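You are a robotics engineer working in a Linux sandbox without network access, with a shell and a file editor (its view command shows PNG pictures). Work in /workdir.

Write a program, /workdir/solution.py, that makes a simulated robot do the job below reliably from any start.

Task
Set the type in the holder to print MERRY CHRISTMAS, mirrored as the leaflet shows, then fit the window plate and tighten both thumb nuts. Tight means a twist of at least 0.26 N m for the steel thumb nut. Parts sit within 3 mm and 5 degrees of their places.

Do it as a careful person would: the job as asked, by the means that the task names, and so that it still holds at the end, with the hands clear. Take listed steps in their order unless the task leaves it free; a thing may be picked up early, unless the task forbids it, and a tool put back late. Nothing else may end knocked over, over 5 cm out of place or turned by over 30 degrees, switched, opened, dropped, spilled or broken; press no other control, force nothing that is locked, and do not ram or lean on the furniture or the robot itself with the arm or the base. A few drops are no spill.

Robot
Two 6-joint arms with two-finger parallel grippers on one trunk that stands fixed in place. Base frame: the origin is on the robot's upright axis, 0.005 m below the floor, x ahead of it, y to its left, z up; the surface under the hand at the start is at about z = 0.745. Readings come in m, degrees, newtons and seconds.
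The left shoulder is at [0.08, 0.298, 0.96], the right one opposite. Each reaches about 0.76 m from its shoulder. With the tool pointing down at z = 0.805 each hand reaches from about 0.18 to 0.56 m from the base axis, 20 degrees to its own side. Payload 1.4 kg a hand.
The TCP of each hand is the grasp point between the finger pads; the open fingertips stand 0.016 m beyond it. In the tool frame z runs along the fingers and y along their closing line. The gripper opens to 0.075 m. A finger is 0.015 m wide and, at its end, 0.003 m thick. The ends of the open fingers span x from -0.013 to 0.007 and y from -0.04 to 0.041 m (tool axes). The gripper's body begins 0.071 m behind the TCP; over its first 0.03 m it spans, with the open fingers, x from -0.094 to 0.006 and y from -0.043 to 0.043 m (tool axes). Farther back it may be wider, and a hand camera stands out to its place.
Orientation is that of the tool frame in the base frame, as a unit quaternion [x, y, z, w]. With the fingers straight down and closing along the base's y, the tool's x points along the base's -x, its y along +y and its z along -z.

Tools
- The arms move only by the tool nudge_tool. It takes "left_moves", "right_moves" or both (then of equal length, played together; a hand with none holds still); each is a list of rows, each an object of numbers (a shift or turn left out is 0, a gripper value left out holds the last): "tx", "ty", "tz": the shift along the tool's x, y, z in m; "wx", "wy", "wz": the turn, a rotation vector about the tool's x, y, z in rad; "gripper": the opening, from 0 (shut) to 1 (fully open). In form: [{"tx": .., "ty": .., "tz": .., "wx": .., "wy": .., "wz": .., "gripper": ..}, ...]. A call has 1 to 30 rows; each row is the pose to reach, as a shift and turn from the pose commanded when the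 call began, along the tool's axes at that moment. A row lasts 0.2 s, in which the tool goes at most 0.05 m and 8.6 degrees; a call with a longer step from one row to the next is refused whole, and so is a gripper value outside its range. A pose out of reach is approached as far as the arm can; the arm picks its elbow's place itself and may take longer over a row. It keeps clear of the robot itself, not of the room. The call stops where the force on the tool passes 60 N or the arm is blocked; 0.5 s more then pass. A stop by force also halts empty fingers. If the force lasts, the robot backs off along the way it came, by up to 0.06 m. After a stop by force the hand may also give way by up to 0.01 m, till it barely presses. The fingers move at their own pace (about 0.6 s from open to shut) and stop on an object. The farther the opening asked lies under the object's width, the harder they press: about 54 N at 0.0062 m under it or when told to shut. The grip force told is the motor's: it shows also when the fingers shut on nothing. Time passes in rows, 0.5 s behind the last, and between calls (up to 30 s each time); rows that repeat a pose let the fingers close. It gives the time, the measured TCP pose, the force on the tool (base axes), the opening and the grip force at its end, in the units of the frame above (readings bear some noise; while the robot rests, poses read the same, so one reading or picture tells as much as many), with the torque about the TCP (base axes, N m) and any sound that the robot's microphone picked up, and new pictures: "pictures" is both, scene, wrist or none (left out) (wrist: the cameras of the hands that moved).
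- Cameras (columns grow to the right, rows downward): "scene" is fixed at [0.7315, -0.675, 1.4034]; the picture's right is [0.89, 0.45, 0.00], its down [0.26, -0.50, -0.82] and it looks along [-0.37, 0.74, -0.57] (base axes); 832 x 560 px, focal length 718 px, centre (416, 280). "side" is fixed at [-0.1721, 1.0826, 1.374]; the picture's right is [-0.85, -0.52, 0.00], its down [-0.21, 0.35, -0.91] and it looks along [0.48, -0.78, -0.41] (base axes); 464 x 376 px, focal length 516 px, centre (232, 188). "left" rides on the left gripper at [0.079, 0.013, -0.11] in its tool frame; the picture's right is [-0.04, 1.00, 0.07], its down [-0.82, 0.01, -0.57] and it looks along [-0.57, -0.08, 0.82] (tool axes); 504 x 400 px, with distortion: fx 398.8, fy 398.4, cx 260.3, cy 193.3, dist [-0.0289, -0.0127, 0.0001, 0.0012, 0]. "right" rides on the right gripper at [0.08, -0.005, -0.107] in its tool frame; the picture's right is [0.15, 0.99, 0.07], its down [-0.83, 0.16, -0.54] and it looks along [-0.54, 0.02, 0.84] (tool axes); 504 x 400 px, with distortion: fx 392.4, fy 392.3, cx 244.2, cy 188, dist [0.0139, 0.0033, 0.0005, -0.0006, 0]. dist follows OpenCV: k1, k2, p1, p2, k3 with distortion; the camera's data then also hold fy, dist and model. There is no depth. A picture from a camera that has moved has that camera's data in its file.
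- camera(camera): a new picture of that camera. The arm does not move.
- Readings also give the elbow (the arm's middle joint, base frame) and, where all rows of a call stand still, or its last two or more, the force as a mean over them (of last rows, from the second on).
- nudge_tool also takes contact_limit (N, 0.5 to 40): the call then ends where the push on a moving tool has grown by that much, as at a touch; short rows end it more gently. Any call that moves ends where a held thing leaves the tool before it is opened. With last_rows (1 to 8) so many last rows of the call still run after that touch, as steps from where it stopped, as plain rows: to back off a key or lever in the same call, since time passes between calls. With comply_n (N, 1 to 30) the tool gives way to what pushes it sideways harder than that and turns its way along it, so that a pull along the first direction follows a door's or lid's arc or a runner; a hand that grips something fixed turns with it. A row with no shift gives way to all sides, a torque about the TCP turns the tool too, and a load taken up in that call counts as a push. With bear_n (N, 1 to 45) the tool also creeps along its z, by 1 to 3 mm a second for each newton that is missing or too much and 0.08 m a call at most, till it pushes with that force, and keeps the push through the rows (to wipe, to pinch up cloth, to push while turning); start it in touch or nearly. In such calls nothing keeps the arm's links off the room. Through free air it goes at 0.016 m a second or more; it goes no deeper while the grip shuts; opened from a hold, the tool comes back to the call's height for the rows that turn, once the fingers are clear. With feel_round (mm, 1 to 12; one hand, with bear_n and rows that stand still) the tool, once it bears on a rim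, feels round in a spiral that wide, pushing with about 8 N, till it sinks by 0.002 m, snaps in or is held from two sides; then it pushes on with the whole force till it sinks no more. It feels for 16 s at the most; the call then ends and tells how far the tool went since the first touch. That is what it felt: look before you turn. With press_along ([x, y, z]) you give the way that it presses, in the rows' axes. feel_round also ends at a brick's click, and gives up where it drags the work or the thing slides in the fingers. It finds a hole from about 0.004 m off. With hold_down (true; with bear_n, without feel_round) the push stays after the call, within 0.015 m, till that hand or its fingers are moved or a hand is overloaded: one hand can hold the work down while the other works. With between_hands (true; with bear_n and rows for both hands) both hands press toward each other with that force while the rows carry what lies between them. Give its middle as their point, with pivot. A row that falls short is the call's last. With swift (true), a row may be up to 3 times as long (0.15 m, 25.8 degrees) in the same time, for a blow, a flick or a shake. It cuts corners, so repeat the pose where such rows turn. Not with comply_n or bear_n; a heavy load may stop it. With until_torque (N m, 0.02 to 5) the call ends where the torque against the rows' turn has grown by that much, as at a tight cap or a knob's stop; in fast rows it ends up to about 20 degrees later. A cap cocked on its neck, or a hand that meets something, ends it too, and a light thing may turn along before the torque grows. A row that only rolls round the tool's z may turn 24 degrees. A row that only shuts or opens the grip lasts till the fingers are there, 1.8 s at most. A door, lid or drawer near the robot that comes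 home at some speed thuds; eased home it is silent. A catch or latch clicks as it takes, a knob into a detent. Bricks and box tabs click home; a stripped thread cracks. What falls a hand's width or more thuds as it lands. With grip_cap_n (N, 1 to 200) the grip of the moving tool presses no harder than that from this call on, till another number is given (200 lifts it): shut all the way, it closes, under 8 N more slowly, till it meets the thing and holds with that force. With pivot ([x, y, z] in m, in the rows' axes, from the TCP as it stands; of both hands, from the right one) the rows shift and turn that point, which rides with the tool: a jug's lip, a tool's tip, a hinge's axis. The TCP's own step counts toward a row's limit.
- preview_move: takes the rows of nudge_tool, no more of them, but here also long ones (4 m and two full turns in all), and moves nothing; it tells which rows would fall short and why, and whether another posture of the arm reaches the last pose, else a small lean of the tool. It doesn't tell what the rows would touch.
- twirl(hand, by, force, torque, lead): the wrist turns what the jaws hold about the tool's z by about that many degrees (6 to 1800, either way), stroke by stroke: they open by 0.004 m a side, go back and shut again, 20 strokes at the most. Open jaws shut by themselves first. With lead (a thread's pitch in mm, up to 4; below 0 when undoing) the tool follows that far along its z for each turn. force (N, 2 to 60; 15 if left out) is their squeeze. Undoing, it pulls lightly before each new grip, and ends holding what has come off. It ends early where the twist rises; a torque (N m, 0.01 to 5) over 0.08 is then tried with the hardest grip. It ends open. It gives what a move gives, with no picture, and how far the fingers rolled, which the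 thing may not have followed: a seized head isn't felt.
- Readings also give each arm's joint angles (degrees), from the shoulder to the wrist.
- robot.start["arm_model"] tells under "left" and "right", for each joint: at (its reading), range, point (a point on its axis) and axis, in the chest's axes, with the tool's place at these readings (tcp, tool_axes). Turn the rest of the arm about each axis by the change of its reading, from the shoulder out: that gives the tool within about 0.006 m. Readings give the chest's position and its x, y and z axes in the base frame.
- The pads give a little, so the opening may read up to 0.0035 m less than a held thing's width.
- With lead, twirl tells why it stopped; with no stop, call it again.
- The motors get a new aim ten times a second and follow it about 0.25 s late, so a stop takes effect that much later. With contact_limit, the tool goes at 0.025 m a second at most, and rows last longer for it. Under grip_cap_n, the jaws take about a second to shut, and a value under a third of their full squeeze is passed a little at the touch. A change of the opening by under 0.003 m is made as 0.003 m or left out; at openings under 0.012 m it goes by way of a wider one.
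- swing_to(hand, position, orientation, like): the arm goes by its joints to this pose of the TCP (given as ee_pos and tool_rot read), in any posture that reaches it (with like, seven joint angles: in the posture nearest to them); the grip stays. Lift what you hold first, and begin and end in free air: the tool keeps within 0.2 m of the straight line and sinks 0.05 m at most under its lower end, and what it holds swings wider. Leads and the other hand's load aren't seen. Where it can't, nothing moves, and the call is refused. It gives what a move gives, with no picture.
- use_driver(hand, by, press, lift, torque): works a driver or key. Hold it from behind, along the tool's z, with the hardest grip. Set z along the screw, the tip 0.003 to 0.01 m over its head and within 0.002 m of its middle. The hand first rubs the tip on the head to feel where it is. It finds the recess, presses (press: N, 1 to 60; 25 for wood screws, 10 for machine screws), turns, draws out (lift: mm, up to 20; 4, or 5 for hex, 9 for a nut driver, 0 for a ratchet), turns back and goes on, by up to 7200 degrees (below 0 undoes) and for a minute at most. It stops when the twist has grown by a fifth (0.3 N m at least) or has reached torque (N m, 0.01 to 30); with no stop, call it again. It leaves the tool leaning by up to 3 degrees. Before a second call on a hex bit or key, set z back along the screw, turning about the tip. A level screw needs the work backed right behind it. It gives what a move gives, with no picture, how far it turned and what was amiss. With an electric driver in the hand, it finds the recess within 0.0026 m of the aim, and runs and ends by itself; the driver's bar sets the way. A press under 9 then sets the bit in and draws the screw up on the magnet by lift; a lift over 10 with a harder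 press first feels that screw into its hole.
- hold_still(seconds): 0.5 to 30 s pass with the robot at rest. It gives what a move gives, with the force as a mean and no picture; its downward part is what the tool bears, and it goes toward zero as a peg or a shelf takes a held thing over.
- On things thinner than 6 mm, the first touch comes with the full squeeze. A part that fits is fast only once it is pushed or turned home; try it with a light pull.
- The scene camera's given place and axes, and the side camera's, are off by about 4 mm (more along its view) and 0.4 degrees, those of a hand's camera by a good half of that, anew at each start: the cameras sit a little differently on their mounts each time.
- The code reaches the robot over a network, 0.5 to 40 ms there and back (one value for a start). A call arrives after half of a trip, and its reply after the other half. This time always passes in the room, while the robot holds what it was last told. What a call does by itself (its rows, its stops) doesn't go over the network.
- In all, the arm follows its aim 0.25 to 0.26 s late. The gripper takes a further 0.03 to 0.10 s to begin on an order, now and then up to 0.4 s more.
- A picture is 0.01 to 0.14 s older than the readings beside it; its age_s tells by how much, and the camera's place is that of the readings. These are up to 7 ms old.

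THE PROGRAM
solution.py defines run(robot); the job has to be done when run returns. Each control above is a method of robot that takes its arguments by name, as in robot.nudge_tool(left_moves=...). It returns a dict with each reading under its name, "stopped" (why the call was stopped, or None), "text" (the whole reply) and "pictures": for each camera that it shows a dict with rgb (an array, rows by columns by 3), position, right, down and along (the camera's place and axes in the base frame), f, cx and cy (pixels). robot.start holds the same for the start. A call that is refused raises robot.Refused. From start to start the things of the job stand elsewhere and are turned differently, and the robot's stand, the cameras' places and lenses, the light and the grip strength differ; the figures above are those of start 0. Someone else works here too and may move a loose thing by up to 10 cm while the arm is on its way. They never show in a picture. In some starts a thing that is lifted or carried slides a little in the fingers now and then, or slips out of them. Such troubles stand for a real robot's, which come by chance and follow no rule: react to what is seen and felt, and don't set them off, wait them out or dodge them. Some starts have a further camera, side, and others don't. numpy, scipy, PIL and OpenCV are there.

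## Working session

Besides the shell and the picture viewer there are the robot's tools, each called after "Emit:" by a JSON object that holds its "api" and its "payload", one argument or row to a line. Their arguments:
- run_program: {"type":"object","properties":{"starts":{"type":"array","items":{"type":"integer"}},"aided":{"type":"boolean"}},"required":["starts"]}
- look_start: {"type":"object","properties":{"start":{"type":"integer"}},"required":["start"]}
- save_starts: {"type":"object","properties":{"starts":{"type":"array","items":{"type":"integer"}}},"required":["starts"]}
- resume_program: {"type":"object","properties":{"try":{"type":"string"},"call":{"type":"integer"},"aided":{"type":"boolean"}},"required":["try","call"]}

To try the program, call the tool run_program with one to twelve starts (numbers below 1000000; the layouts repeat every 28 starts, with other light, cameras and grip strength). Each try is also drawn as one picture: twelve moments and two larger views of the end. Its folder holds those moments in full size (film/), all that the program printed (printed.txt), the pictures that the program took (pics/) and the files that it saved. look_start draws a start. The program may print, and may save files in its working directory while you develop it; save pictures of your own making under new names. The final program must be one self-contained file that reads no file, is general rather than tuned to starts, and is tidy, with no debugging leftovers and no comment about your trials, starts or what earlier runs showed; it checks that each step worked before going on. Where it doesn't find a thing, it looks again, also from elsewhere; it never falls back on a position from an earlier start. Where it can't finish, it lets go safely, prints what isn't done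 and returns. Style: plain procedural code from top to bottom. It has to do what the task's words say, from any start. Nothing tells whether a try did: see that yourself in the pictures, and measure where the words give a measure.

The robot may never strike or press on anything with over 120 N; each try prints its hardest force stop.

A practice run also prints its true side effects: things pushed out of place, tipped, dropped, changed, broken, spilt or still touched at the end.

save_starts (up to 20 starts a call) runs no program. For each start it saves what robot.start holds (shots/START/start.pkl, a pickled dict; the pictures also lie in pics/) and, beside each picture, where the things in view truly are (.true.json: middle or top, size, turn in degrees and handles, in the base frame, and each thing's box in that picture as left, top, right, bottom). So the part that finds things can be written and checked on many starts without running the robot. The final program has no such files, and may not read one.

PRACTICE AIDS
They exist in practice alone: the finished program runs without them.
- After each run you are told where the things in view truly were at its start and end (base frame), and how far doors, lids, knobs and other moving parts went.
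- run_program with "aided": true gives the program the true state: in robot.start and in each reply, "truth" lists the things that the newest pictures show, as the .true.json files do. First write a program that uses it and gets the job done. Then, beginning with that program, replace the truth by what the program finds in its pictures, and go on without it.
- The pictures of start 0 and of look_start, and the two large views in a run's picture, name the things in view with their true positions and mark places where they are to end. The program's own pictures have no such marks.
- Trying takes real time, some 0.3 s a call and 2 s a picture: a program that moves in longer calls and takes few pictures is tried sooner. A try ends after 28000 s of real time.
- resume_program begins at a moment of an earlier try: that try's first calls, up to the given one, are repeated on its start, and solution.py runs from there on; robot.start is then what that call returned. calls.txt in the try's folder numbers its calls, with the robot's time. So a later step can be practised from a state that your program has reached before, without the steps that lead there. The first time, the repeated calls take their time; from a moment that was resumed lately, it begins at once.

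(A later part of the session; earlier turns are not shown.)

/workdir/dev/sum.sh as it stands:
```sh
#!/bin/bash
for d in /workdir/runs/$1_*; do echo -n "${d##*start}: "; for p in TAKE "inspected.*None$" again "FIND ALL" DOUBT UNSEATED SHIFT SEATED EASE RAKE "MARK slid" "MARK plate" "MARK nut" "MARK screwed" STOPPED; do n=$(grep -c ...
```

Emit:
{"api": "run_program", "payload": {
  "starts": [84,85,87,89,90,91,93,99,100,108],
  "aided": true
}}

```text
start 84: the program ran to its end; ended at 2576 s after 1430 calls; force stops 0; side effects: none; picture: runs/047_start84/film.png
truly, at the start (base frame, m): wooden type holder middle [0.527, 0.102, 0.771], turned -88.0 degrees; snowflake type block middle [0.42, -0.08, 0.759], turned -87.0 degrees; letter m type block middle [0.528, 0.399, 0.767], turned -105.0 degrees; letter e type block middle [0.722, 0.351, 0.756], turned -107.0 degrees; letter r type block middle [0.44, 0.469, 0.763], turned -25.0 degrees; letter r type block middle [0.518, -0.101, 0.767], turned 28.0 degrees; letter y type block middle [0.417, 0.232, 0.767], turned 169.0 degrees; snowflake type block middle [0.449, 0.024, 0.767], turned -116.0 degrees; letter c type block middle [0.59, -0.167, 0.767], turned -131.0 degrees; letter h type block middle [0.491, -0.065, 0.767], turned -107.0 degrees; letter r type block middle [0.427, 0.077, 0.767], turned 3.0 degrees; letter i type block middle [0.362, 0.049, 0.759], turned 135.0 degrees; letter s type block middle [0.321, 0.115, 0.759], turned 134.0 degrees; letter t type block middle [0.383, -0.128, 0.759], turned -110.0 degrees; letter m type block middle [0.357, 0.361, 0.759], turned -171.0 degrees; letter a type block middle [0.678, -0.041, 0.767], turned 6.0 degrees
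truly, at the end (base frame, m): wooden type holder middle [0.362, 0.0, 0.763], turned -82.0 degrees; snowflake type block middle [0.389, -0.047, 0.771], turned -82.0 degrees; letter m type block middle [0.387, -0.031, 0.771], turned -82.0 degrees; letter e type block middle [0.385, -0.014, 0.771], turned -82.0 degrees; letter r type block middle [0.382, 0.003, 0.771], turned -81.0 degrees; letter r type block middle [0.347, -0.036, 0.771], turned -82.0 degrees; letter y type block middle [0.377, 0.037, 0.771], turned -82.0 degrees; snowflake type block middle [0.375, 0.053, 0.771], turned -82.0 degrees; letter c type block middle [0.351, -0.069, 0.771], turned -82.0 degrees; letter h type block middle [0.349, -0.052, 0.771], turned -82.0 degrees; letter r type block middle [0.38, 0.021, 0.771], turned -82.0 degrees; letter i type block middle [0.345, -0.02, 0.771], turned 98.0 degrees; letter s type block middle [0.333, 0.064, 0.771], turned -82.0 degrees; letter t type block middle [0.34, 0.013, 0.771], turned -82.0 degrees; letter m type block middle [0.338, 0.03, 0.771], turned -82.0 degrees; letter a type block middle [0.335, 0.048, 0.771], turned -83.0 degrees
Done: finding the parts
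Done: setting the type
Done: fitting the plate
Not done: tightening the thumb nuts (not every part could be found and reached)
real 2110 cpu 84 MB 293

start 85: the program ran to its end; ended at 2822 s after 1473 calls; force stops 0; side effects: none; picture: runs/047_start85/film.png
truly, at the start (base frame, m): wooden type holder middle [0.572, -0.097, 0.759], turned -89.0 degrees; snowflake type block middle [0.365, -0.153, 0.747], turned 149.0 degrees; letter m type block middle [0.601, -0.424, 0.754], turned 37.0 degrees; letter e type block middle [0.482, -0.077, 0.754], turned 5.0 degrees; letter r type block middle [0.483, -0.217, 0.754], turned 106.0 degrees; letter r type block middle [0.361, -0.217, 0.747], turned 9.0 degrees; letter y type block middle [0.499, -0.441, 0.747], turned 68.0 degrees; snowflake type block middle [0.274, -0.015, 0.747], turned 177.0 degrees; letter c type block middle [0.518, 0.079, 0.754], turned 166.0 degrees; letter h type block middle [0.476, -0.334, 0.741], turned -34.0 degrees; letter r type block middle [0.704, -0.371, 0.754], turned -136.0 degrees; letter i type block middle [0.59, -0.309, 0.754], turned 4.0 degrees; letter s type block middle [0.248, 0.052, 0.747], turned 78.0 degrees; letter t type block middle [0.408, -0.199, 0.747], turned -90.0 degrees; letter m type block middle [0.366, -0.103, 0.747], turned -117.0 degrees; letter a type block middle [0.452, 0.017, 0.754], turned 151.0 degrees
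truly, at the end (base frame, m): wooden type holder middle [0.335, -0.013, 0.751], turned -78.0 degrees; snowflake type block middle [0.365, -0.059, 0.76], turned 102.0 degrees; letter m type block middle [0.307, 0.018, 0.76], turned -78.0 degrees; letter e type block middle [0.359, -0.026, 0.76], turned -78.0 degrees; letter r type block middle [0.352, 0.007, 0.76], turned -78.0 degrees; letter r type block middle [0.322, -0.051, 0.76], turned -78.0 degrees; letter y type block middle [0.348, 0.023, 0.76], turned -78.0 degrees; snowflake type block middle [0.345, 0.041, 0.76], turned 102.0 degrees; letter c type block middle [0.328, -0.084, 0.76], turned -78.0 degrees; letter h type block middle [0.325, -0.068, 0.76], turned -78.0 degrees; letter r type block middle [0.355, -0.009, 0.76], turned -78.0 degrees; letter i type block middle [0.318, -0.035, 0.76], turned 101.0 degrees; letter s type block middle [0.315, -0.017, 0.76], turned -79.0 degrees; letter t type block middle [0.311, 0.001, 0.76], turned -79.0 degrees; letter m type block middle [0.362, -0.042, 0.76], turned -78.0 degrees; letter a type block middle [0.304, 0.034, 0.76], turned -78.0 degrees
Done: finding the parts
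Done: setting the type
Done: fitting the plate
Done: tightening the thumb nuts
[[0.61, 0.59], [0.63, 0.63]]
undo left 0.58 0.57 0.60 0.55 w24 dz0.0
undo right 0.67 0.58 0.58 0.60 w24 dz-0.0
real 3992 cpu 64 MB 295

start 87: the program ran to its end; ended at 2904 s after 1506 calls; force stops 0; side effects: none; picture: runs/047_start87/film.png
truly, at the start (base frame, m): wooden type holder middle [0.517, 0.015, 0.775], turned -79.0 degrees; snowflake type block middle [0.331, 0.006, 0.763], turned 150.0 degrees; letter m type block middle [0.291, -0.235, 0.763], turned 101.0 degrees; letter e type block middle [0.475, -0.31, 0.771], turned -9.0 degrees; letter r type block middle [0.338, -0.142, 0.763], turned 36.0 degrees; letter r type block middle [0.279, -0.161, 0.763], turned -44.0 degrees; letter y type block middle [0.316, -0.076, 0.763], turned 131.0 degrees; snowflake type block middle [0.478, 0.24, 0.771], turned 172.0 degrees; letter c type block middle [0.416, 0.003, 0.771], turned 31.0 degrees; letter h type block middle [0.306, 0.084, 0.763], turned -167.0 degrees; letter r type block middle [0.414, 0.271, 0.771], turned 32.0 degrees; letter i type block middle [0.411, 0.312, 0.771], turned 93.0 degrees; letter s type block middle [0.405, 0.044, 0.771], turned 176.0 degrees; letter t type block middle [0.629, 0.231, 0.771], turned -18.0 degrees; letter m type block middle [0.359, 0.182, 0.771], turned 102.0 degrees; letter a type block middle [0.661, -0.253, 0.771], turned 14.0 degrees
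truly, at the end (base frame, m): wooden type holder middle [0.446, 0.003, 0.775], turned -82.0 degrees; snowflake type block middle [0.459, 0.057, 0.784], turned 98.0 degrees; letter m type block middle [0.471, -0.029, 0.784], turned -82.0 degrees; letter e type block middle [0.469, -0.013, 0.784], turned -82.0 degrees; letter r type block middle [0.466, 0.007, 0.784], turned -82.0 degrees; letter r type block middle [0.43, -0.035, 0.784], turned -82.0 degrees; letter y type block middle [0.461, 0.04, 0.784], turned -82.0 degrees; snowflake type block middle [0.473, -0.046, 0.784], turned 98.0 degrees; letter c type block middle [0.435, -0.069, 0.784], turned -82.0 degrees; letter h type block middle [0.432, -0.052, 0.784], turned -82.0 degrees; letter r type block middle [0.464, 0.024, 0.784], turned -82.0 degrees; letter i type block middle [0.428, -0.019, 0.784], turned 98.0 degrees; letter s type block middle [0.416, 0.069, 0.784], turned -82.0 degrees; letter t type block middle [0.422, 0.019, 0.784], turned -82.0 degrees; letter m type block middle [0.42, 0.036, 0.784], turned -83.0 degrees; letter a type block middle [0.418, 0.052, 0.784], turned -82.0 degrees
Done: finding the parts
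Done: setting the type
Done: fitting the plate
Done: tightening the thumb nuts
[[0.5, 0.5, 0.5, 0.52], [0.55, 0.63, 0.53]]
undo left 0.45 0.46 0.57 0.50 w24 dz0.0
undo right 0.35 0.39 0.44 0.44 w24 dz-0.1
real 4408 cpu 67 MB 232

start 89: the program ran to its end; ended at 2791 s after 1469 calls; force stops 0; side effects: none; picture: runs/047_start89/film.png
truly, at the start (base frame, m): wooden type holder middle [0.6, -0.038, 0.766], turned -76.0 degrees; snowflake type block middle [0.61, 0.182, 0.761], turned -76.0 degrees; letter m type block middle [0.439, -0.39, 0.754], turned -60.0 degrees; letter e type block middle [0.567, 0.272, 0.761], turned -81.0 degrees; letter r type block middle [0.457, 0.007, 0.761], turned -160.0 degrees; letter r type block middle [0.414, -0.153, 0.754], turned -21.0 degrees; letter y type block middle [0.476, -0.409, 0.748], turned -132.0 degrees; snowflake type block middle [0.481, 0.215, 0.761], turned 142.0 degrees; letter c type block middle [0.428, 0.28, 0.761], turned -127.0 degrees; letter h type block middle [0.698, -0.264, 0.761], turned -154.0 degrees; letter r type block middle [0.487, 0.311, 0.748], turned -80.0 degrees; letter i type block middle [0.353, -0.181, 0.754], turned -44.0 degrees; letter s type block middle [0.364, 0.12, 0.754], turned 33.0 degrees; letter t type block middle [0.699, -0.317, 0.761], turned 5.0 degrees; letter m type block middle [0.355, -0.023, 0.754], turned 150.0 degrees; letter a type block middle [0.512, -0.087, 0.761], turned -132.0 degrees
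truly, at the end (base frame, m): wooden type holder middle [0.387, 0.004, 0.759], turned -87.0 degrees; snowflake type block middle [0.406, 0.06, 0.767], turned -87.0 degrees; letter m type block middle [0.41, -0.032, 0.767], turned -87.0 degrees; letter e type block middle [0.409, -0.015, 0.767], turned -87.0 degrees; letter r type block middle [0.366, -0.034, 0.767], turned -87.0 degrees; letter r type block middle [0.408, 0.006, 0.767], turned -87.0 degrees; letter y type block middle [0.407, 0.042, 0.767], turned -87.0 degrees; snowflake type block middle [0.411, -0.05, 0.767], turned 93.0 degrees; letter c type block middle [0.368, -0.07, 0.767], turned -87.0 degrees; letter h type block middle [0.367, -0.052, 0.767], turned -87.0 degrees; letter r type block middle [0.407, 0.024, 0.767], turned -87.0 degrees; letter i type block middle [0.366, -0.016, 0.767], turned -88.0 degrees; letter s type block middle [0.362, 0.076, 0.767], turned -87.0 degrees; letter t type block middle [0.364, 0.023, 0.767], turned -87.0 degrees; letter m type block middle [0.363, 0.041, 0.767], turned -88.0 degrees; letter a type block middle [0.363, 0.058, 0.767], turned -88.0 degrees
Done: finding the parts
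Done: setting the type
Done: fitting the plate
Done: tightening the thumb nuts
[[0.12, 0.65, 0.71], [0.62, 0.68]]
undo left 1.06 0.98 0.95 0.89 w26 dz-0.0
undo right 1.02 1.01 0.93 0.90 w26 dz-0.3
real 3871 cpu 60 MB 286

start 90: the program ran to its end; ended at 2683 s after 1451 calls; force stops 0; side effects: none; picture: runs/047_start90/film.png
truly, at the start (base frame, m): wooden type holder middle [0.537, -0.063, 0.766], turned -85.0 degrees; snowflake type block middle [0.347, -0.131, 0.754], turned 81.0 degrees; letter m type block middle [0.332, -0.066, 0.754], turned -136.0 degrees; letter e type block middle [0.555, 0.148, 0.762], turned -178.0 degrees; letter r type block middle [0.423, -0.058, 0.762], turned 123.0 degrees; letter r type block middle [0.431, 0.088, 0.762], turned -180.0 degrees; letter y type block middle [0.281, -0.241, 0.754], turned -29.0 degrees; snowflake type block middle [0.404, 0.239, 0.754], turned 158.0 degrees; letter c type block middle [0.478, 0.203, 0.762], turned -21.0 degrees; letter h type block middle [0.605, 0.23, 0.762], turned 78.0 degrees; letter r type block middle [0.591, -0.378, 0.762], turned 53.0 degrees; letter i type block middle [0.392, -0.254, 0.762], turned -74.0 degrees; letter s type block middle [0.459, -0.289, 0.762], turned 72.0 degrees; letter t type block middle [0.291, -0.146, 0.754], turned -88.0 degrees; letter m type block middle [0.418, -0.123, 0.762], turned 90.0 degrees; letter a type block middle [0.436, 0.008, 0.762], turned 110.0 degrees
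truly, at the end (base frame, m): wooden type holder middle [0.335, -0.005, 0.759], turned -94.0 degrees; snowflake type block middle [0.36, 0.047, 0.767], turned 86.0 degrees; letter m type block middle [0.354, -0.042, 0.767], turned -94.0 degrees; letter e type block middle [0.355, -0.025, 0.767], turned -94.0 degrees; letter r type block middle [0.357, 0.012, 0.767], turned -94.0 degrees; letter r type block middle [0.356, -0.007, 0.767], turned -93.0 degrees; letter y type block middle [0.358, 0.03, 0.767], turned -94.0 degrees; snowflake type block middle [0.352, -0.06, 0.767], turned 86.0 degrees; letter c type block middle [0.309, -0.074, 0.767], turned -94.0 degrees; letter h type block middle [0.31, -0.057, 0.767], turned -94.0 degrees; letter r type block middle [0.311, -0.04, 0.767], turned -94.0 degrees; letter i type block middle [0.313, -0.023, 0.767], turned 86.0 degrees; letter s type block middle [0.314, -0.004, 0.767], turned -95.0 degrees; letter t type block middle [0.315, 0.015, 0.767], turned -95.0 degrees; letter m type block middle [0.316, 0.033, 0.767], turned -94.0 degrees; letter a type block middle [0.317, 0.05, 0.767], turned -94.0 degrees
Done: finding the parts
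Done: setting the type
Done: fitting the plate
Not done: tightening the thumb nuts (not every part could be found and reached)
real 2182 cpu 79 MB 355

start 91: the program ran to its end; ended at 2634 s after 1362 calls; force stops 0; side effects: none; picture: runs/047_start91/film.png
truly, at the start (base frame, m): wooden type holder middle [0.49, -0.079, 0.756], turned -107.0 degrees; snowflake type block middle [0.286, 0.199, 0.744], turned -127.0 degrees; letter m type block middle [0.312, -0.236, 0.744], turned -89.0 degrees; letter e type block middle [0.534, -0.282, 0.752], turned -31.0 degrees; letter r type block middle [0.342, 0.14, 0.744], turned 132.0 degrees; letter r type block middle [0.348, -0.031, 0.744], turned 171.0 degrees; letter y type block middle [0.291, -0.362, 0.744], turned -152.0 degrees; snowflake type block middle [0.386, 0.137, 0.739], turned -33.0 degrees; letter c type block middle [0.407, -0.366, 0.752], turned -161.0 degrees; letter h type block middle [0.559, 0.065, 0.752], turned -160.0 degrees; letter r type block middle [0.392, 0.27, 0.744], turned -43.0 degrees; letter i type block middle [0.439, -0.456, 0.744], turned -58.0 degrees; letter s type block middle [0.422, -0.038, 0.752], turned -108.0 degrees; letter t type block middle [0.379, -0.041, 0.739], turned 9.0 degrees; letter m type block middle [0.369, 0.032, 0.744], turned -35.0 degrees; letter a type block middle [0.514, 0.172, 0.752], turned 160.0 degrees
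truly, at the end (base frame, m): wooden type holder middle [0.34, 0.007, 0.749], turned -89.0 degrees; snowflake type block middle [0.359, 0.058, 0.757], turned -90.0 degrees; letter m type block middle [0.319, 0.041, 0.757], turned -89.0 degrees; letter e type block middle [0.36, -0.011, 0.757], turned -90.0 degrees; letter r type block middle [0.359, 0.007, 0.757], turned -89.0 degrees; letter r type block middle [0.359, 0.025, 0.757], turned -89.0 degrees; letter y type block middle [0.359, 0.041, 0.757], turned -89.0 degrees; snowflake type block middle [0.36, -0.044, 0.757], turned -89.0 degrees; letter c type block middle [0.32, -0.061, 0.757], turned -89.0 degrees; letter h type block middle [0.32, -0.044, 0.757], turned -89.0 degrees; letter r type block middle [0.32, -0.028, 0.757], turned -89.0 degrees; letter i type block middle [0.319, -0.012, 0.757], turned 91.0 degrees; letter s type block middle [0.319, 0.074, 0.757], turned -90.0 degrees; letter t type block middle [0.319, 0.025, 0.757], turned -90.0 degrees; letter m type block middle [0.36, -0.027, 0.757], turned -89.0 degrees; letter a type block middle [0.319, 0.058, 0.757], turned -89.0 degrees
Done: finding the parts
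Done: setting the type
Done: fitting the plate
Done: tightening the thumb nuts
[[0.08, 0.59, 0.67], [0.62, 0.64]]
undo left 0.92 0.83 0.82 0.79 w24 dz0.6
undo right 0.70 0.59 0.57 0.47 w24 dz-0.1
real 3568 cpu 63 MB 256

start 93: the program ran to its end; ended at 2350 s after 1231 calls; force stops 0; side effects: none; picture: runs/047_start93/film.png
truly, at the start (base frame, m): wooden type holder middle [0.556, -0.048, 0.765], turned -76.0 degrees; snowflake type block middle [0.406, 0.198, 0.746], turned -150.0 degrees; letter m type block middle [0.416, 0.086, 0.752], turned -136.0 degrees; letter e type block middle [0.737, -0.304, 0.76], turned -89.0 degrees; letter r type block middle [0.664, 0.261, 0.76], turned 142.0 degrees; letter r type block middle [0.544, 0.153, 0.76], turned 74.0 degrees; letter y type block middle [0.593, -0.212, 0.76], turned -109.0 degrees; snowflake type block middle [0.398, 0.314, 0.752], turned -49.0 degrees; letter c type block middle [0.469, 0.097, 0.76], turned 121.0 degrees; letter h type block middle [0.421, -0.047, 0.752], turned -171.0 degrees; letter r type block middle [0.307, 0.227, 0.752], turned -24.0 degrees; letter i type block middle [0.401, -0.223, 0.752], turned -36.0 degrees; letter s type block middle [0.412, 0.033, 0.752], turned -110.0 degrees; letter t type block middle [0.391, -0.368, 0.752], turned -10.0 degrees; letter m type block middle [0.503, 0.326, 0.752], turned -53.0 degrees; letter a type block middle [0.489, -0.129, 0.76], turned -172.0 degrees
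truly, at the end (base frame, m): wooden type holder middle [0.36, 0.007, 0.757], turned -89.0 degrees; snowflake type block middle [0.381, 0.063, 0.766], turned 91.0 degrees; letter m type block middle [0.336, 0.044, 0.766], turned -89.0 degrees; letter e type block middle [0.383, -0.013, 0.766], turned -89.0 degrees; letter r type block middle [0.383, 0.007, 0.766], turned -88.0 degrees; letter r type block middle [0.338, -0.033, 0.766], turned -88.0 degrees; letter y type block middle [0.381, 0.045, 0.766], turned -89.0 degrees; snowflake type block middle [0.384, -0.049, 0.766], turned -89.0 degrees; letter c type block middle [0.339, -0.069, 0.766], turned -89.0 degrees; letter h type block middle [0.339, -0.051, 0.766], turned -89.0 degrees; letter r type block middle [0.382, 0.027, 0.766], turned -89.0 degrees; letter i type block middle [0.338, -0.014, 0.766], turned 91.0 degrees; letter s type block middle [0.335, 0.081, 0.766], turned -89.0 degrees; letter t type block middle [0.337, 0.026, 0.766], turned -89.0 degrees; letter m type block middle [0.383, -0.031, 0.766], turned -89.0 degrees; letter a type block middle [0.336, 0.063, 0.766], turned -89.0 degrees
Done: finding the parts
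Done: setting the type
Done: fitting the plate
Done: tightening the thumb nuts
[[0.62, 0.63], [0.6, 0.6]]
undo left 0.63 0.62 0.74 0.57 w27 dz0.0
undo right 0.73 0.56 0.51 0.54 w26 dz-0.2
real 3511 cpu 56 MB 265

start 99: the program ran to its end; ended at 3089 s after 1646 calls; force stops 0; side effects: none; picture: runs/047_start99/film.png
truly, at the start (base frame, m): wooden type holder middle [0.464, 0.126, 0.77], turned -70.0 degrees; snowflake type block middle [0.351, 0.092, 0.759], turned -73.0 degrees; letter m type block middle [0.348, -0.186, 0.759], turned -117.0 degrees; letter e type block middle [0.651, 0.337, 0.756], turned 80.0 degrees; letter r type block middle [0.396, 0.114, 0.766], turned -95.0 degrees; letter r type block middle [0.449, 0.364, 0.766], turned 116.0 degrees; letter y type block middle [0.472, -0.055, 0.766], turned 138.0 degrees; snowflake type block middle [0.547, -0.025, 0.766], turned -178.0 degrees; letter c type block middle [0.516, -0.203, 0.766], turned 2.0 degrees; letter h type block middle [0.322, -0.145, 0.759], turned -152.0 degrees; letter r type block middle [0.357, 0.055, 0.759], turned -107.0 degrees; letter i type block middle [0.459, -0.251, 0.759], turned -140.0 degrees; letter s type block middle [0.332, 0.153, 0.759], turned 72.0 degrees; letter t type block middle [0.383, 0.43, 0.766], turned -76.0 degrees; letter m type block middle [0.208, 0.24, 0.759], turned -169.0 degrees; letter a type block middle [0.628, -0.109, 0.766], turned 173.0 degrees
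truly, at the end (base frame, m): wooden type holder middle [0.456, -0.01, 0.77], turned -75.0 degrees; snowflake type block middle [0.462, 0.042, 0.778], turned -75.0 degrees; letter m type block middle [0.484, -0.037, 0.778], turned -75.0 degrees; letter e type block middle [0.479, -0.022, 0.778], turned -75.0 degrees; letter r type block middle [0.446, -0.047, 0.778], turned -75.0 degrees; letter r type block middle [0.475, -0.006, 0.778], turned -75.0 degrees; letter y type block middle [0.467, 0.027, 0.778], turned -75.0 degrees; snowflake type block middle [0.488, -0.052, 0.778], turned -75.0 degrees; letter c type block middle [0.454, -0.078, 0.778], turned -75.0 degrees; letter h type block middle [0.45, -0.062, 0.778], turned -75.0 degrees; letter r type block middle [0.471, 0.011, 0.778], turned -75.0 degrees; letter i type block middle [0.441, -0.031, 0.778], turned -75.0 degrees; letter s type block middle [0.42, 0.048, 0.778], turned -75.0 degrees; letter t type block middle [0.433, 0.0, 0.778], turned -75.0 degrees; letter m type block middle [0.429, 0.016, 0.778], turned -75.0 degrees; letter a type block middle [0.424, 0.031, 0.778], turned -75.0 degrees
Done: finding the parts
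Done: setting the type
Done: fitting the plate
Done: tightening the thumb nuts
[[0.59, 0.61, 0.66, 0.71, 0.73, 0.74], [0.13, 0.61, 0.53, 0.59, 0.59, 0.6]]
undo left 0.92 0.95 0.90 0.89 w23 dz2.4
undo right 0.87 0.87 0.82 0.89 w23 dz0.1
real 4972 cpu 70 MB 236

start 100: the program ran to its end; ended at 2175 s after 1133 calls; force stops 0; side effects: none; picture: runs/047_start100/film.png
truly, at the start (base frame, m): wooden type holder middle [0.489, -0.03, 0.758], turned -86.0 degrees; snowflake type block middle [0.301, 0.026, 0.746], turned -96.0 degrees; letter m type block middle [0.315, -0.133, 0.746], turned 104.0 degrees; letter e type block middle [0.378, -0.148, 0.753], turned -57.0 degrees; letter r type block middle [0.64, -0.232, 0.753], turned 55.0 degrees; letter r type block middle [0.368, 0.095, 0.746], turned -177.0 degrees; letter y type block middle [0.235, -0.128, 0.746], turned 40.0 degrees; snowflake type block middle [0.257, 0.19, 0.746], turned 40.0 degrees; letter c type block middle [0.464, 0.241, 0.753], turned -31.0 degrees; letter h type block middle [0.641, 0.276, 0.753], turned 156.0 degrees; letter r type block middle [0.509, 0.328, 0.749], turned 23.0 degrees; letter i type block middle [0.339, -0.319, 0.753], turned -99.0 degrees; letter s type block middle [0.348, 0.024, 0.746], turned 17.0 degrees; letter t type block middle [0.527, -0.271, 0.753], turned -41.0 degrees; letter m type block middle [0.293, 0.082, 0.746], turned -78.0 degrees; letter a type block middle [0.589, 0.161, 0.753], turned 114.0 degrees
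truly, at the end (base frame, m): wooden type holder middle [0.427, -0.006, 0.758], turned -101.0 degrees; snowflake type block middle [0.459, 0.044, 0.767], turned -101.0 degrees; letter m type block middle [0.412, 0.035, 0.767], turned -101.0 degrees; letter e type block middle [0.444, -0.029, 0.767], turned -101.0 degrees; letter r type block middle [0.398, -0.039, 0.767], turned -101.0 degrees; letter r type block middle [0.452, 0.009, 0.767], turned -101.0 degrees; letter y type block middle [0.455, 0.027, 0.767], turned -101.0 degrees; snowflake type block middle [0.438, -0.065, 0.767], turned 79.0 degrees; letter c type block middle [0.391, -0.074, 0.767], turned -101.0 degrees; letter h type block middle [0.395, -0.057, 0.767], turned -101.0 degrees; letter r type block middle [0.448, -0.01, 0.767], turned -100.0 degrees; letter i type block middle [0.401, -0.021, 0.767], turned -101.0 degrees; letter s type block middle [0.405, 0.0, 0.767], turned -101.0 degrees; letter t type block middle [0.409, 0.018, 0.767], turned -101.0 degrees; letter m type block middle [0.441, -0.047, 0.767], turned -101.0 degrees; letter a type block middle [0.416, 0.053, 0.767], turned -101.0 degrees
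Done: finding the parts
Done: setting the type
Done: fitting the plate
Done: tightening the thumb nuts
[[0.59, 0.66], [0.63, 0.68]]
undo left 0.85 0.81 0.73 0.61 w26 dz-0.0
undo right 0.75 0.83 0.79 0.66 w26 dz-0.4
real 3499 cpu 51 MB 261

start 108: the program ran to its end; ended at 1780 s after 961 calls; force stops 0; side effects: none; picture: runs/047_start108/film.png
truly, at the start (base frame, m): wooden type holder middle [0.517, -0.001, 0.766], turned -97.0 degrees; snowflake type block middle [0.585, 0.161, 0.761], turned -39.0 degrees; letter m type block middle [0.357, 0.083, 0.754], turned 35.0 degrees; letter e type block middle [0.621, -0.291, 0.761], turned 119.0 degrees; letter r type block middle [0.395, 0.05, 0.747], turned 25.0 degrees; letter r type block middle [0.411, -0.379, 0.75], turned -16.0 degrees; letter y type block middle [0.355, -0.355, 0.754], turned -36.0 degrees; snowflake type block middle [0.77, 0.216, 0.761], turned -41.0 degrees; letter c type block middle [0.489, 0.268, 0.761], turned 72.0 degrees; letter h type block middle [0.442, -0.177, 0.761], turned 4.0 degrees; letter r type block middle [0.441, -0.002, 0.761], turned -15.0 degrees; letter i type block middle [0.591, 0.245, 0.761], turned -16.0 degrees; letter s type block middle [0.361, -0.249, 0.761], turned 167.0 degrees; letter t type block middle [0.486, -0.24, 0.761], turned 147.0 degrees; letter m type block middle [0.494, 0.358, 0.754], turned 79.0 degrees; letter a type block middle [0.458, 0.16, 0.761], turned -175.0 degrees
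truly, at the end (base frame, m): wooden type holder middle [0.324, 0.0, 0.759], turned -103.0 degrees; snowflake type block middle [0.332, -0.059, 0.767], turned -103.0 degrees; letter m type block middle [0.336, -0.041, 0.767], turned -103.0 degrees; letter e type block middle [0.34, -0.024, 0.767], turned -103.0 degrees; letter r type block middle [0.281, -0.206, 0.754], turned -80.0 degrees; letter r type block middle [0.422, -0.162, 0.761], turned 160.0 degrees; letter y type block middle [0.355, -0.355, 0.754], turned -36.0 degrees; snowflake type block middle [0.806, 0.2, 0.747], turned 133.0 degrees; letter c type block middle [0.285, -0.067, 0.767], turned -103.0 degrees; letter h type block middle [0.289, -0.049, 0.767], turned -103.0 degrees; letter r type block middle [0.293, -0.032, 0.767], turned -103.0 degrees; letter i type block middle [0.297, -0.014, 0.767], turned -102.0 degrees; letter s type block middle [0.319, 0.078, 0.767], turned -103.0 degrees; letter t type block middle [0.307, 0.026, 0.767], turned -103.0 degrees; letter m type block middle [0.311, 0.043, 0.767], turned -103.0 degrees; letter a type block middle [0.315, 0.061, 0.767], turned -103.0 degrees
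Done: finding the parts
Not done: setting the type, fitting the plate, tightening the thumb nuts (not every part could be found and reached)
real 1443 cpu 70 MB 261
```

```bash
cd /workdir; bash dev/sum.sh 047; for s in 84 90; do echo; grep -E "FOUND|'nut'" runs/047_start$s/dbg.txt | cut -c1-150; sed -n '/MARK fitting the plate/,$p' runs/047_start$s/dbg.txt | grep -vE "steer|before|gripped|confirm|held" | cut -c1-130 | head -36; done
```

```text
100: TAKE=29 SEATED=16 slid=1 plate=1 nut=2 screwed=1 
108: TAKE=21 again=3 ALL=5 SEATED=12 slid=1 STOPPED=1 
84: TAKE=39 none=6 again=4 ALL=5 SHIFT=5 SEATED=16 RAKE=1 slid=1 plate=1 nut=1 
85: TAKE=36 none=5 again=2 DOUBT=4 SHIFT=2 SEATED=16 slid=1 plate=1 nut=2 screwed=1 
87: TAKE=33 none=5 again=4 SHIFT=4 SEATED=16 slid=1 plate=1 nut=2 screwed=1 
89: TAKE=35 none=1 again=2 DOUBT=2 SHIFT=1 SEATED=20 slid=1 plate=1 nut=2 screwed=1 STOPPED=1 
90: TAKE=31 none=34 ALL=5 SHIFT=2 SEATED=16 slid=1 plate=1 nut=1 
91: TAKE=33 none=8 again=3 SEATED=16 slid=1 plate=1 nut=2 screwed=1 
93: TAKE=32 none=1 again=2 SEATED=16 slid=1 plate=1 nut=2 screwed=1 
99: TAKE=33 none=5 again=2 SHIFT=3 SEATED=16 slid=1 plate=1 nut=2 screwed=3 

[117]   inspected [736. -84. 760.] ('nut', None, np.float64(0.710267485113839), array([740.76, -83.71, 753.87]), np.float64(0.5081301022423006))
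[124]   inspected [564. 340. 760.] ('nut', None, np.float64(0.8431241617692699), array([564.27, 342.7 , 754.07]), np.float64(0.014695299360908121))
[156] FOUND TYSRAR*MS*CMIHR? 2 0.644
[1123]   inspected [743.11 -90.01 760.  ] ('nut', None, np.float64(0.6862148845494861), array([755.12, -85.99, 745.36]), np.float64(0.3381551224637445
[1196]   inspected [736. -84. 760.] ('nut', None, np.float64(0.670542973344044), array([754.96, -87.47, 746.21]), np.float64(0.2746566100567584))
[1269]   inspected [736. -84. 760.] ('nut', None, np.float64(0.6821552171786911), array([754.94, -87.25, 746.35]), np.float64(0.1603043118618109))
[1342]   inspected [736. -88. 760.] ('nut', None, np.float64(0.6923101053727855), array([754.45, -87.74, 746.41]), np.float64(0.4624172739479583))
[1415]   inspected [736. -84. 760.] ('nut', None, np.float64(0.679194907276149), array([753.86, -87.35, 746.96]), np.float64(0.39820398305870225))
[1427]   inspected [754.38 -85.43 760.  ] ('nut', None, np.float64(0.7140238225246416), array([759.82, -86.13, 747.41]), np.float64(20.393387535380587
[1047] MARK fitting the plate
[1047] TAKE nut None [564.27 342.7  754.07] left 0.409 to [343.98 105.75 775.69] lean 0
[1060]   sinks [-1.35 -0.57  7.24]
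[1067]   sinks [ 0.77 -0.7   8.03]
[1071]   sinks [ 0.09 -0.4   7.81]
[1075]   sinks [ 0.11 -1.31  7.83]
[1079]   sinks [-1.1  -1.27  7.78]
[1084]   sinks [0.91 0.65 7.64]
[1089]   sinks [-0.02 -1.23  7.56]
[1095]   sinks [-0.11  0.98  7.72]
[1100]   sinks [-0.44  0.14  2.32]
[1105] sight 0.69 [ 0.61 -0.36 -2.55  0.04 -1.02 -1.09]
[1105] MARK nut
[1105] TAKE nut None [740.76 -83.71 753.87] right 2.19 to [ 420. -260.  740.] lean 56
[1116]   again
[1123]    nut 0.686
[1123]   inspected [743.11 -90.01 760.  ] ('nut', None, np.float64(0.6862148845494861), array([755.12, -85.99, 745.36]), np.float6
[1123] MARK shunted
[1123] FIND ALL AGAIN
[1188]   busy [0.24 0.13 0.12 0.12 0.09 0.08 0.08 0.08]
[1196]    nut 0.671
[1196]   inspected [736. -84. 760.] ('nut', None, np.float64(0.670542973344044), array([754.96, -87.47, 746.21]), np.float64(0.274
[1196]   busy [0.13 0.12 0.12 0.09 0.08 0.08 0.08]
[1196] FIND ALL AGAIN
[1261]   busy [0.25 0.13 0.11 0.11 0.09 0.09 0.08 0.08 0.08 0.07]
[1269]    nut 0.682
[1269]   inspected [736. -84. 760.] ('nut', None, np.float64(0.6821552171786911), array([754.94, -87.25, 746.35]), np.float64(0.16
[1269]   busy [0.13 0.11 0.11 0.09 0.09 0.08 0.08 0.08 0.07]
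[1269] FIND ALL AGAIN
[1334]   busy [0.27 0.12 0.11 0.11 0.1  0.09 0.09 0.08 0.07 0.07]
[1342]    nut 0.692
[1342]   inspected [736. -88. 760.] ('nut', None, np.float64(0.6923101053727855), array([754.45, -87.74, 746.41]), np.float64(0.46
[1342]   busy [0.12 0.11 0.11 0.1  0.09 0.09 0.08 0.07 0.07]
[1342] FIND ALL AGAIN
[1407]   busy [0.27 0.13 0.12 0.11 0.1  0.09 0.08 0.08 0.08 0.07]
[1415]    nut 0.679

[135]   inspected [ 588. -304.  760.] ('nut', None, np.float64(0.8451095590169854), array([ 591.54, -302.48,  754.56]), np.float64(0.06369454600880009
[252]   inspected [ 592. -304.  760.] ('nut', None, np.float64(0.851803714656488), array([ 591.44, -302.33,  754.62]), np.float64(0.05761771122679338)
[301] FOUND RRMSHAE*MSRTCYI*? 1 0.578
[1010] MARK fitting the plate
[1010] TAKE nut None [ 591.44 -302.33  754.62] right 0.245 to [ 400. -420.  740.] lean 20
[1024] MARK shunted
[1024] TAKE nut None [ 398.61 -421.49  745.46] right 0.00068 to [ 324.59 -120.51  779.62] lean 0
[1034]   sinks [ 0.26 -2.12  5.28]
[1042]   sinks [ 1.   -0.41  8.11]
[1046]   sinks [ 0.47 -2.61  7.68]
[1053]   sinks [-0.35  0.01  7.59]
[1057]   sinks [ 1.59 -1.79  7.69]
[1062]   sinks [-0.54 -1.16  7.28]
[1068]   sinks [0.49 0.72 7.57]
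[1072]   sinks [ 0.89 -1.61  7.34]
[1077]   sinks [-2.   -0.4   7.46]
[1082]   sinks [-0.84  1.24  7.62]
[1087]   sinks [-1.14  1.53  7.88]
[1093]   sinks [-0.35 -0.28  0.54]
[1098] sight 0.689 [ 1.81  0.18 -0.74  0.13 -0.63 -0.32]
[1098] MARK nut
[1098] FIND ALL AGAIN
[1165]   busy [0.31 0.2  0.09 0.09 0.08 0.08 0.07]
[1171]    nut 0.416
[1171]   inspected [720. 132. 760.] None
[1177]    nut 0.176
[1177]   inspected [296. 596. 760.] None
[1183]    nut 0.156
[1183]   inspected [716. 264. 760.] None
[1192]    nut 0.151
[1192]   inspected [ 376. -384.  760.] None
[1200]    nut 0.17
[1200]   inspected [420. 288. 760.] None
[1207]    nut 0.129
[1207]   inspected [816. 172. 760.] None
[1213]    nut 0.192
[1213]   inspected [168. 596. 760.] None
[1213] FIND ALL AGAIN
[1281]   busy [0.33 0.16 0.08 0.08 0.08 0.07 0.07 0.07]
```

```bash
cd /workdir && ls runs/047_start84/film | head -20; python -c "
import cv2,numpy as np,glob
f=[]
for s in (84,90):
    g=sorted(glob.glob(f'runs/047_start{s}/film/*.png'));f.append(np.hstack([cv2.imread(g[0]),cv2.imread(g[11])]))
cv2.imwrite('/tmp/a.jpg',np.vstack(f))"
```

```text
00_0s.png
01_55s.png
02_115s.png
03_248s.png
04_394s.png
05_610s.png
06_841s.png
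07_1035s.png
08_1274s.png
09_1749s.png
10_2152s.png
11_2576s.png
```

View /tmp/a.jpg

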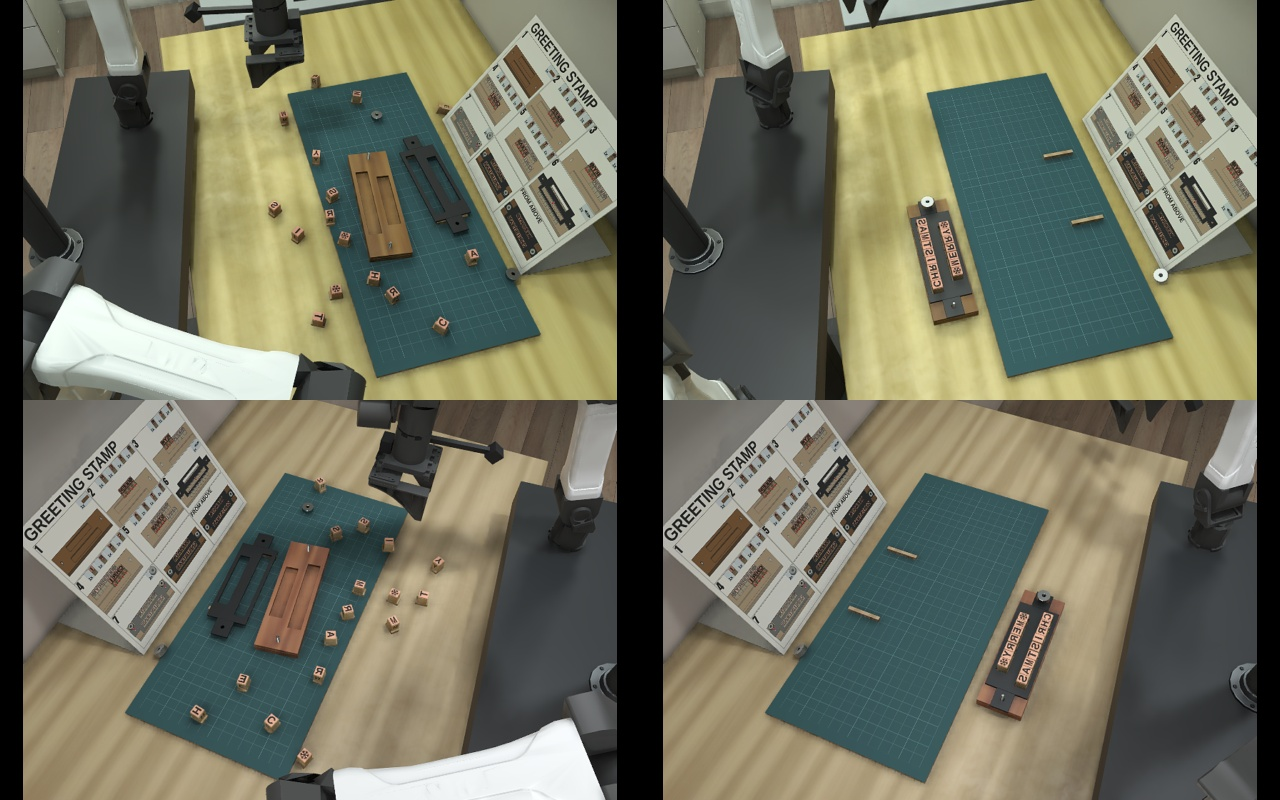

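```bash
cd /workdir; ls; wc -l src/*; ls runs | tail -12; df -h . | tail -1
```

```text
dev
pics
runs
shots
solution.py
src
start0
v
    59 src/a_head.py
   150 src/b_geometry.py
   249 src/c_motion.py
   217 src/d_vision.py
   136 src/e_shapes.py
   133 src/f_calibrate.py
   301 src/g_recognise.py
   154 src/h_survey.py
   175 src/i_plan.py
   191 src/j_handle.py
   184 src/k_arrange.py
   221 src/l_type.py
   171 src/m_plate.py
   249 src/n_nuts.py
    37 src/o_run.py
  2627 total
045_start98
046_start106
047_start100
047_start108
047_start84
047_start85
047_start87
047_start89
047_start90
047_start91
047_start93
047_start99
/dev/vda        252G   16G   66G  20% /
```

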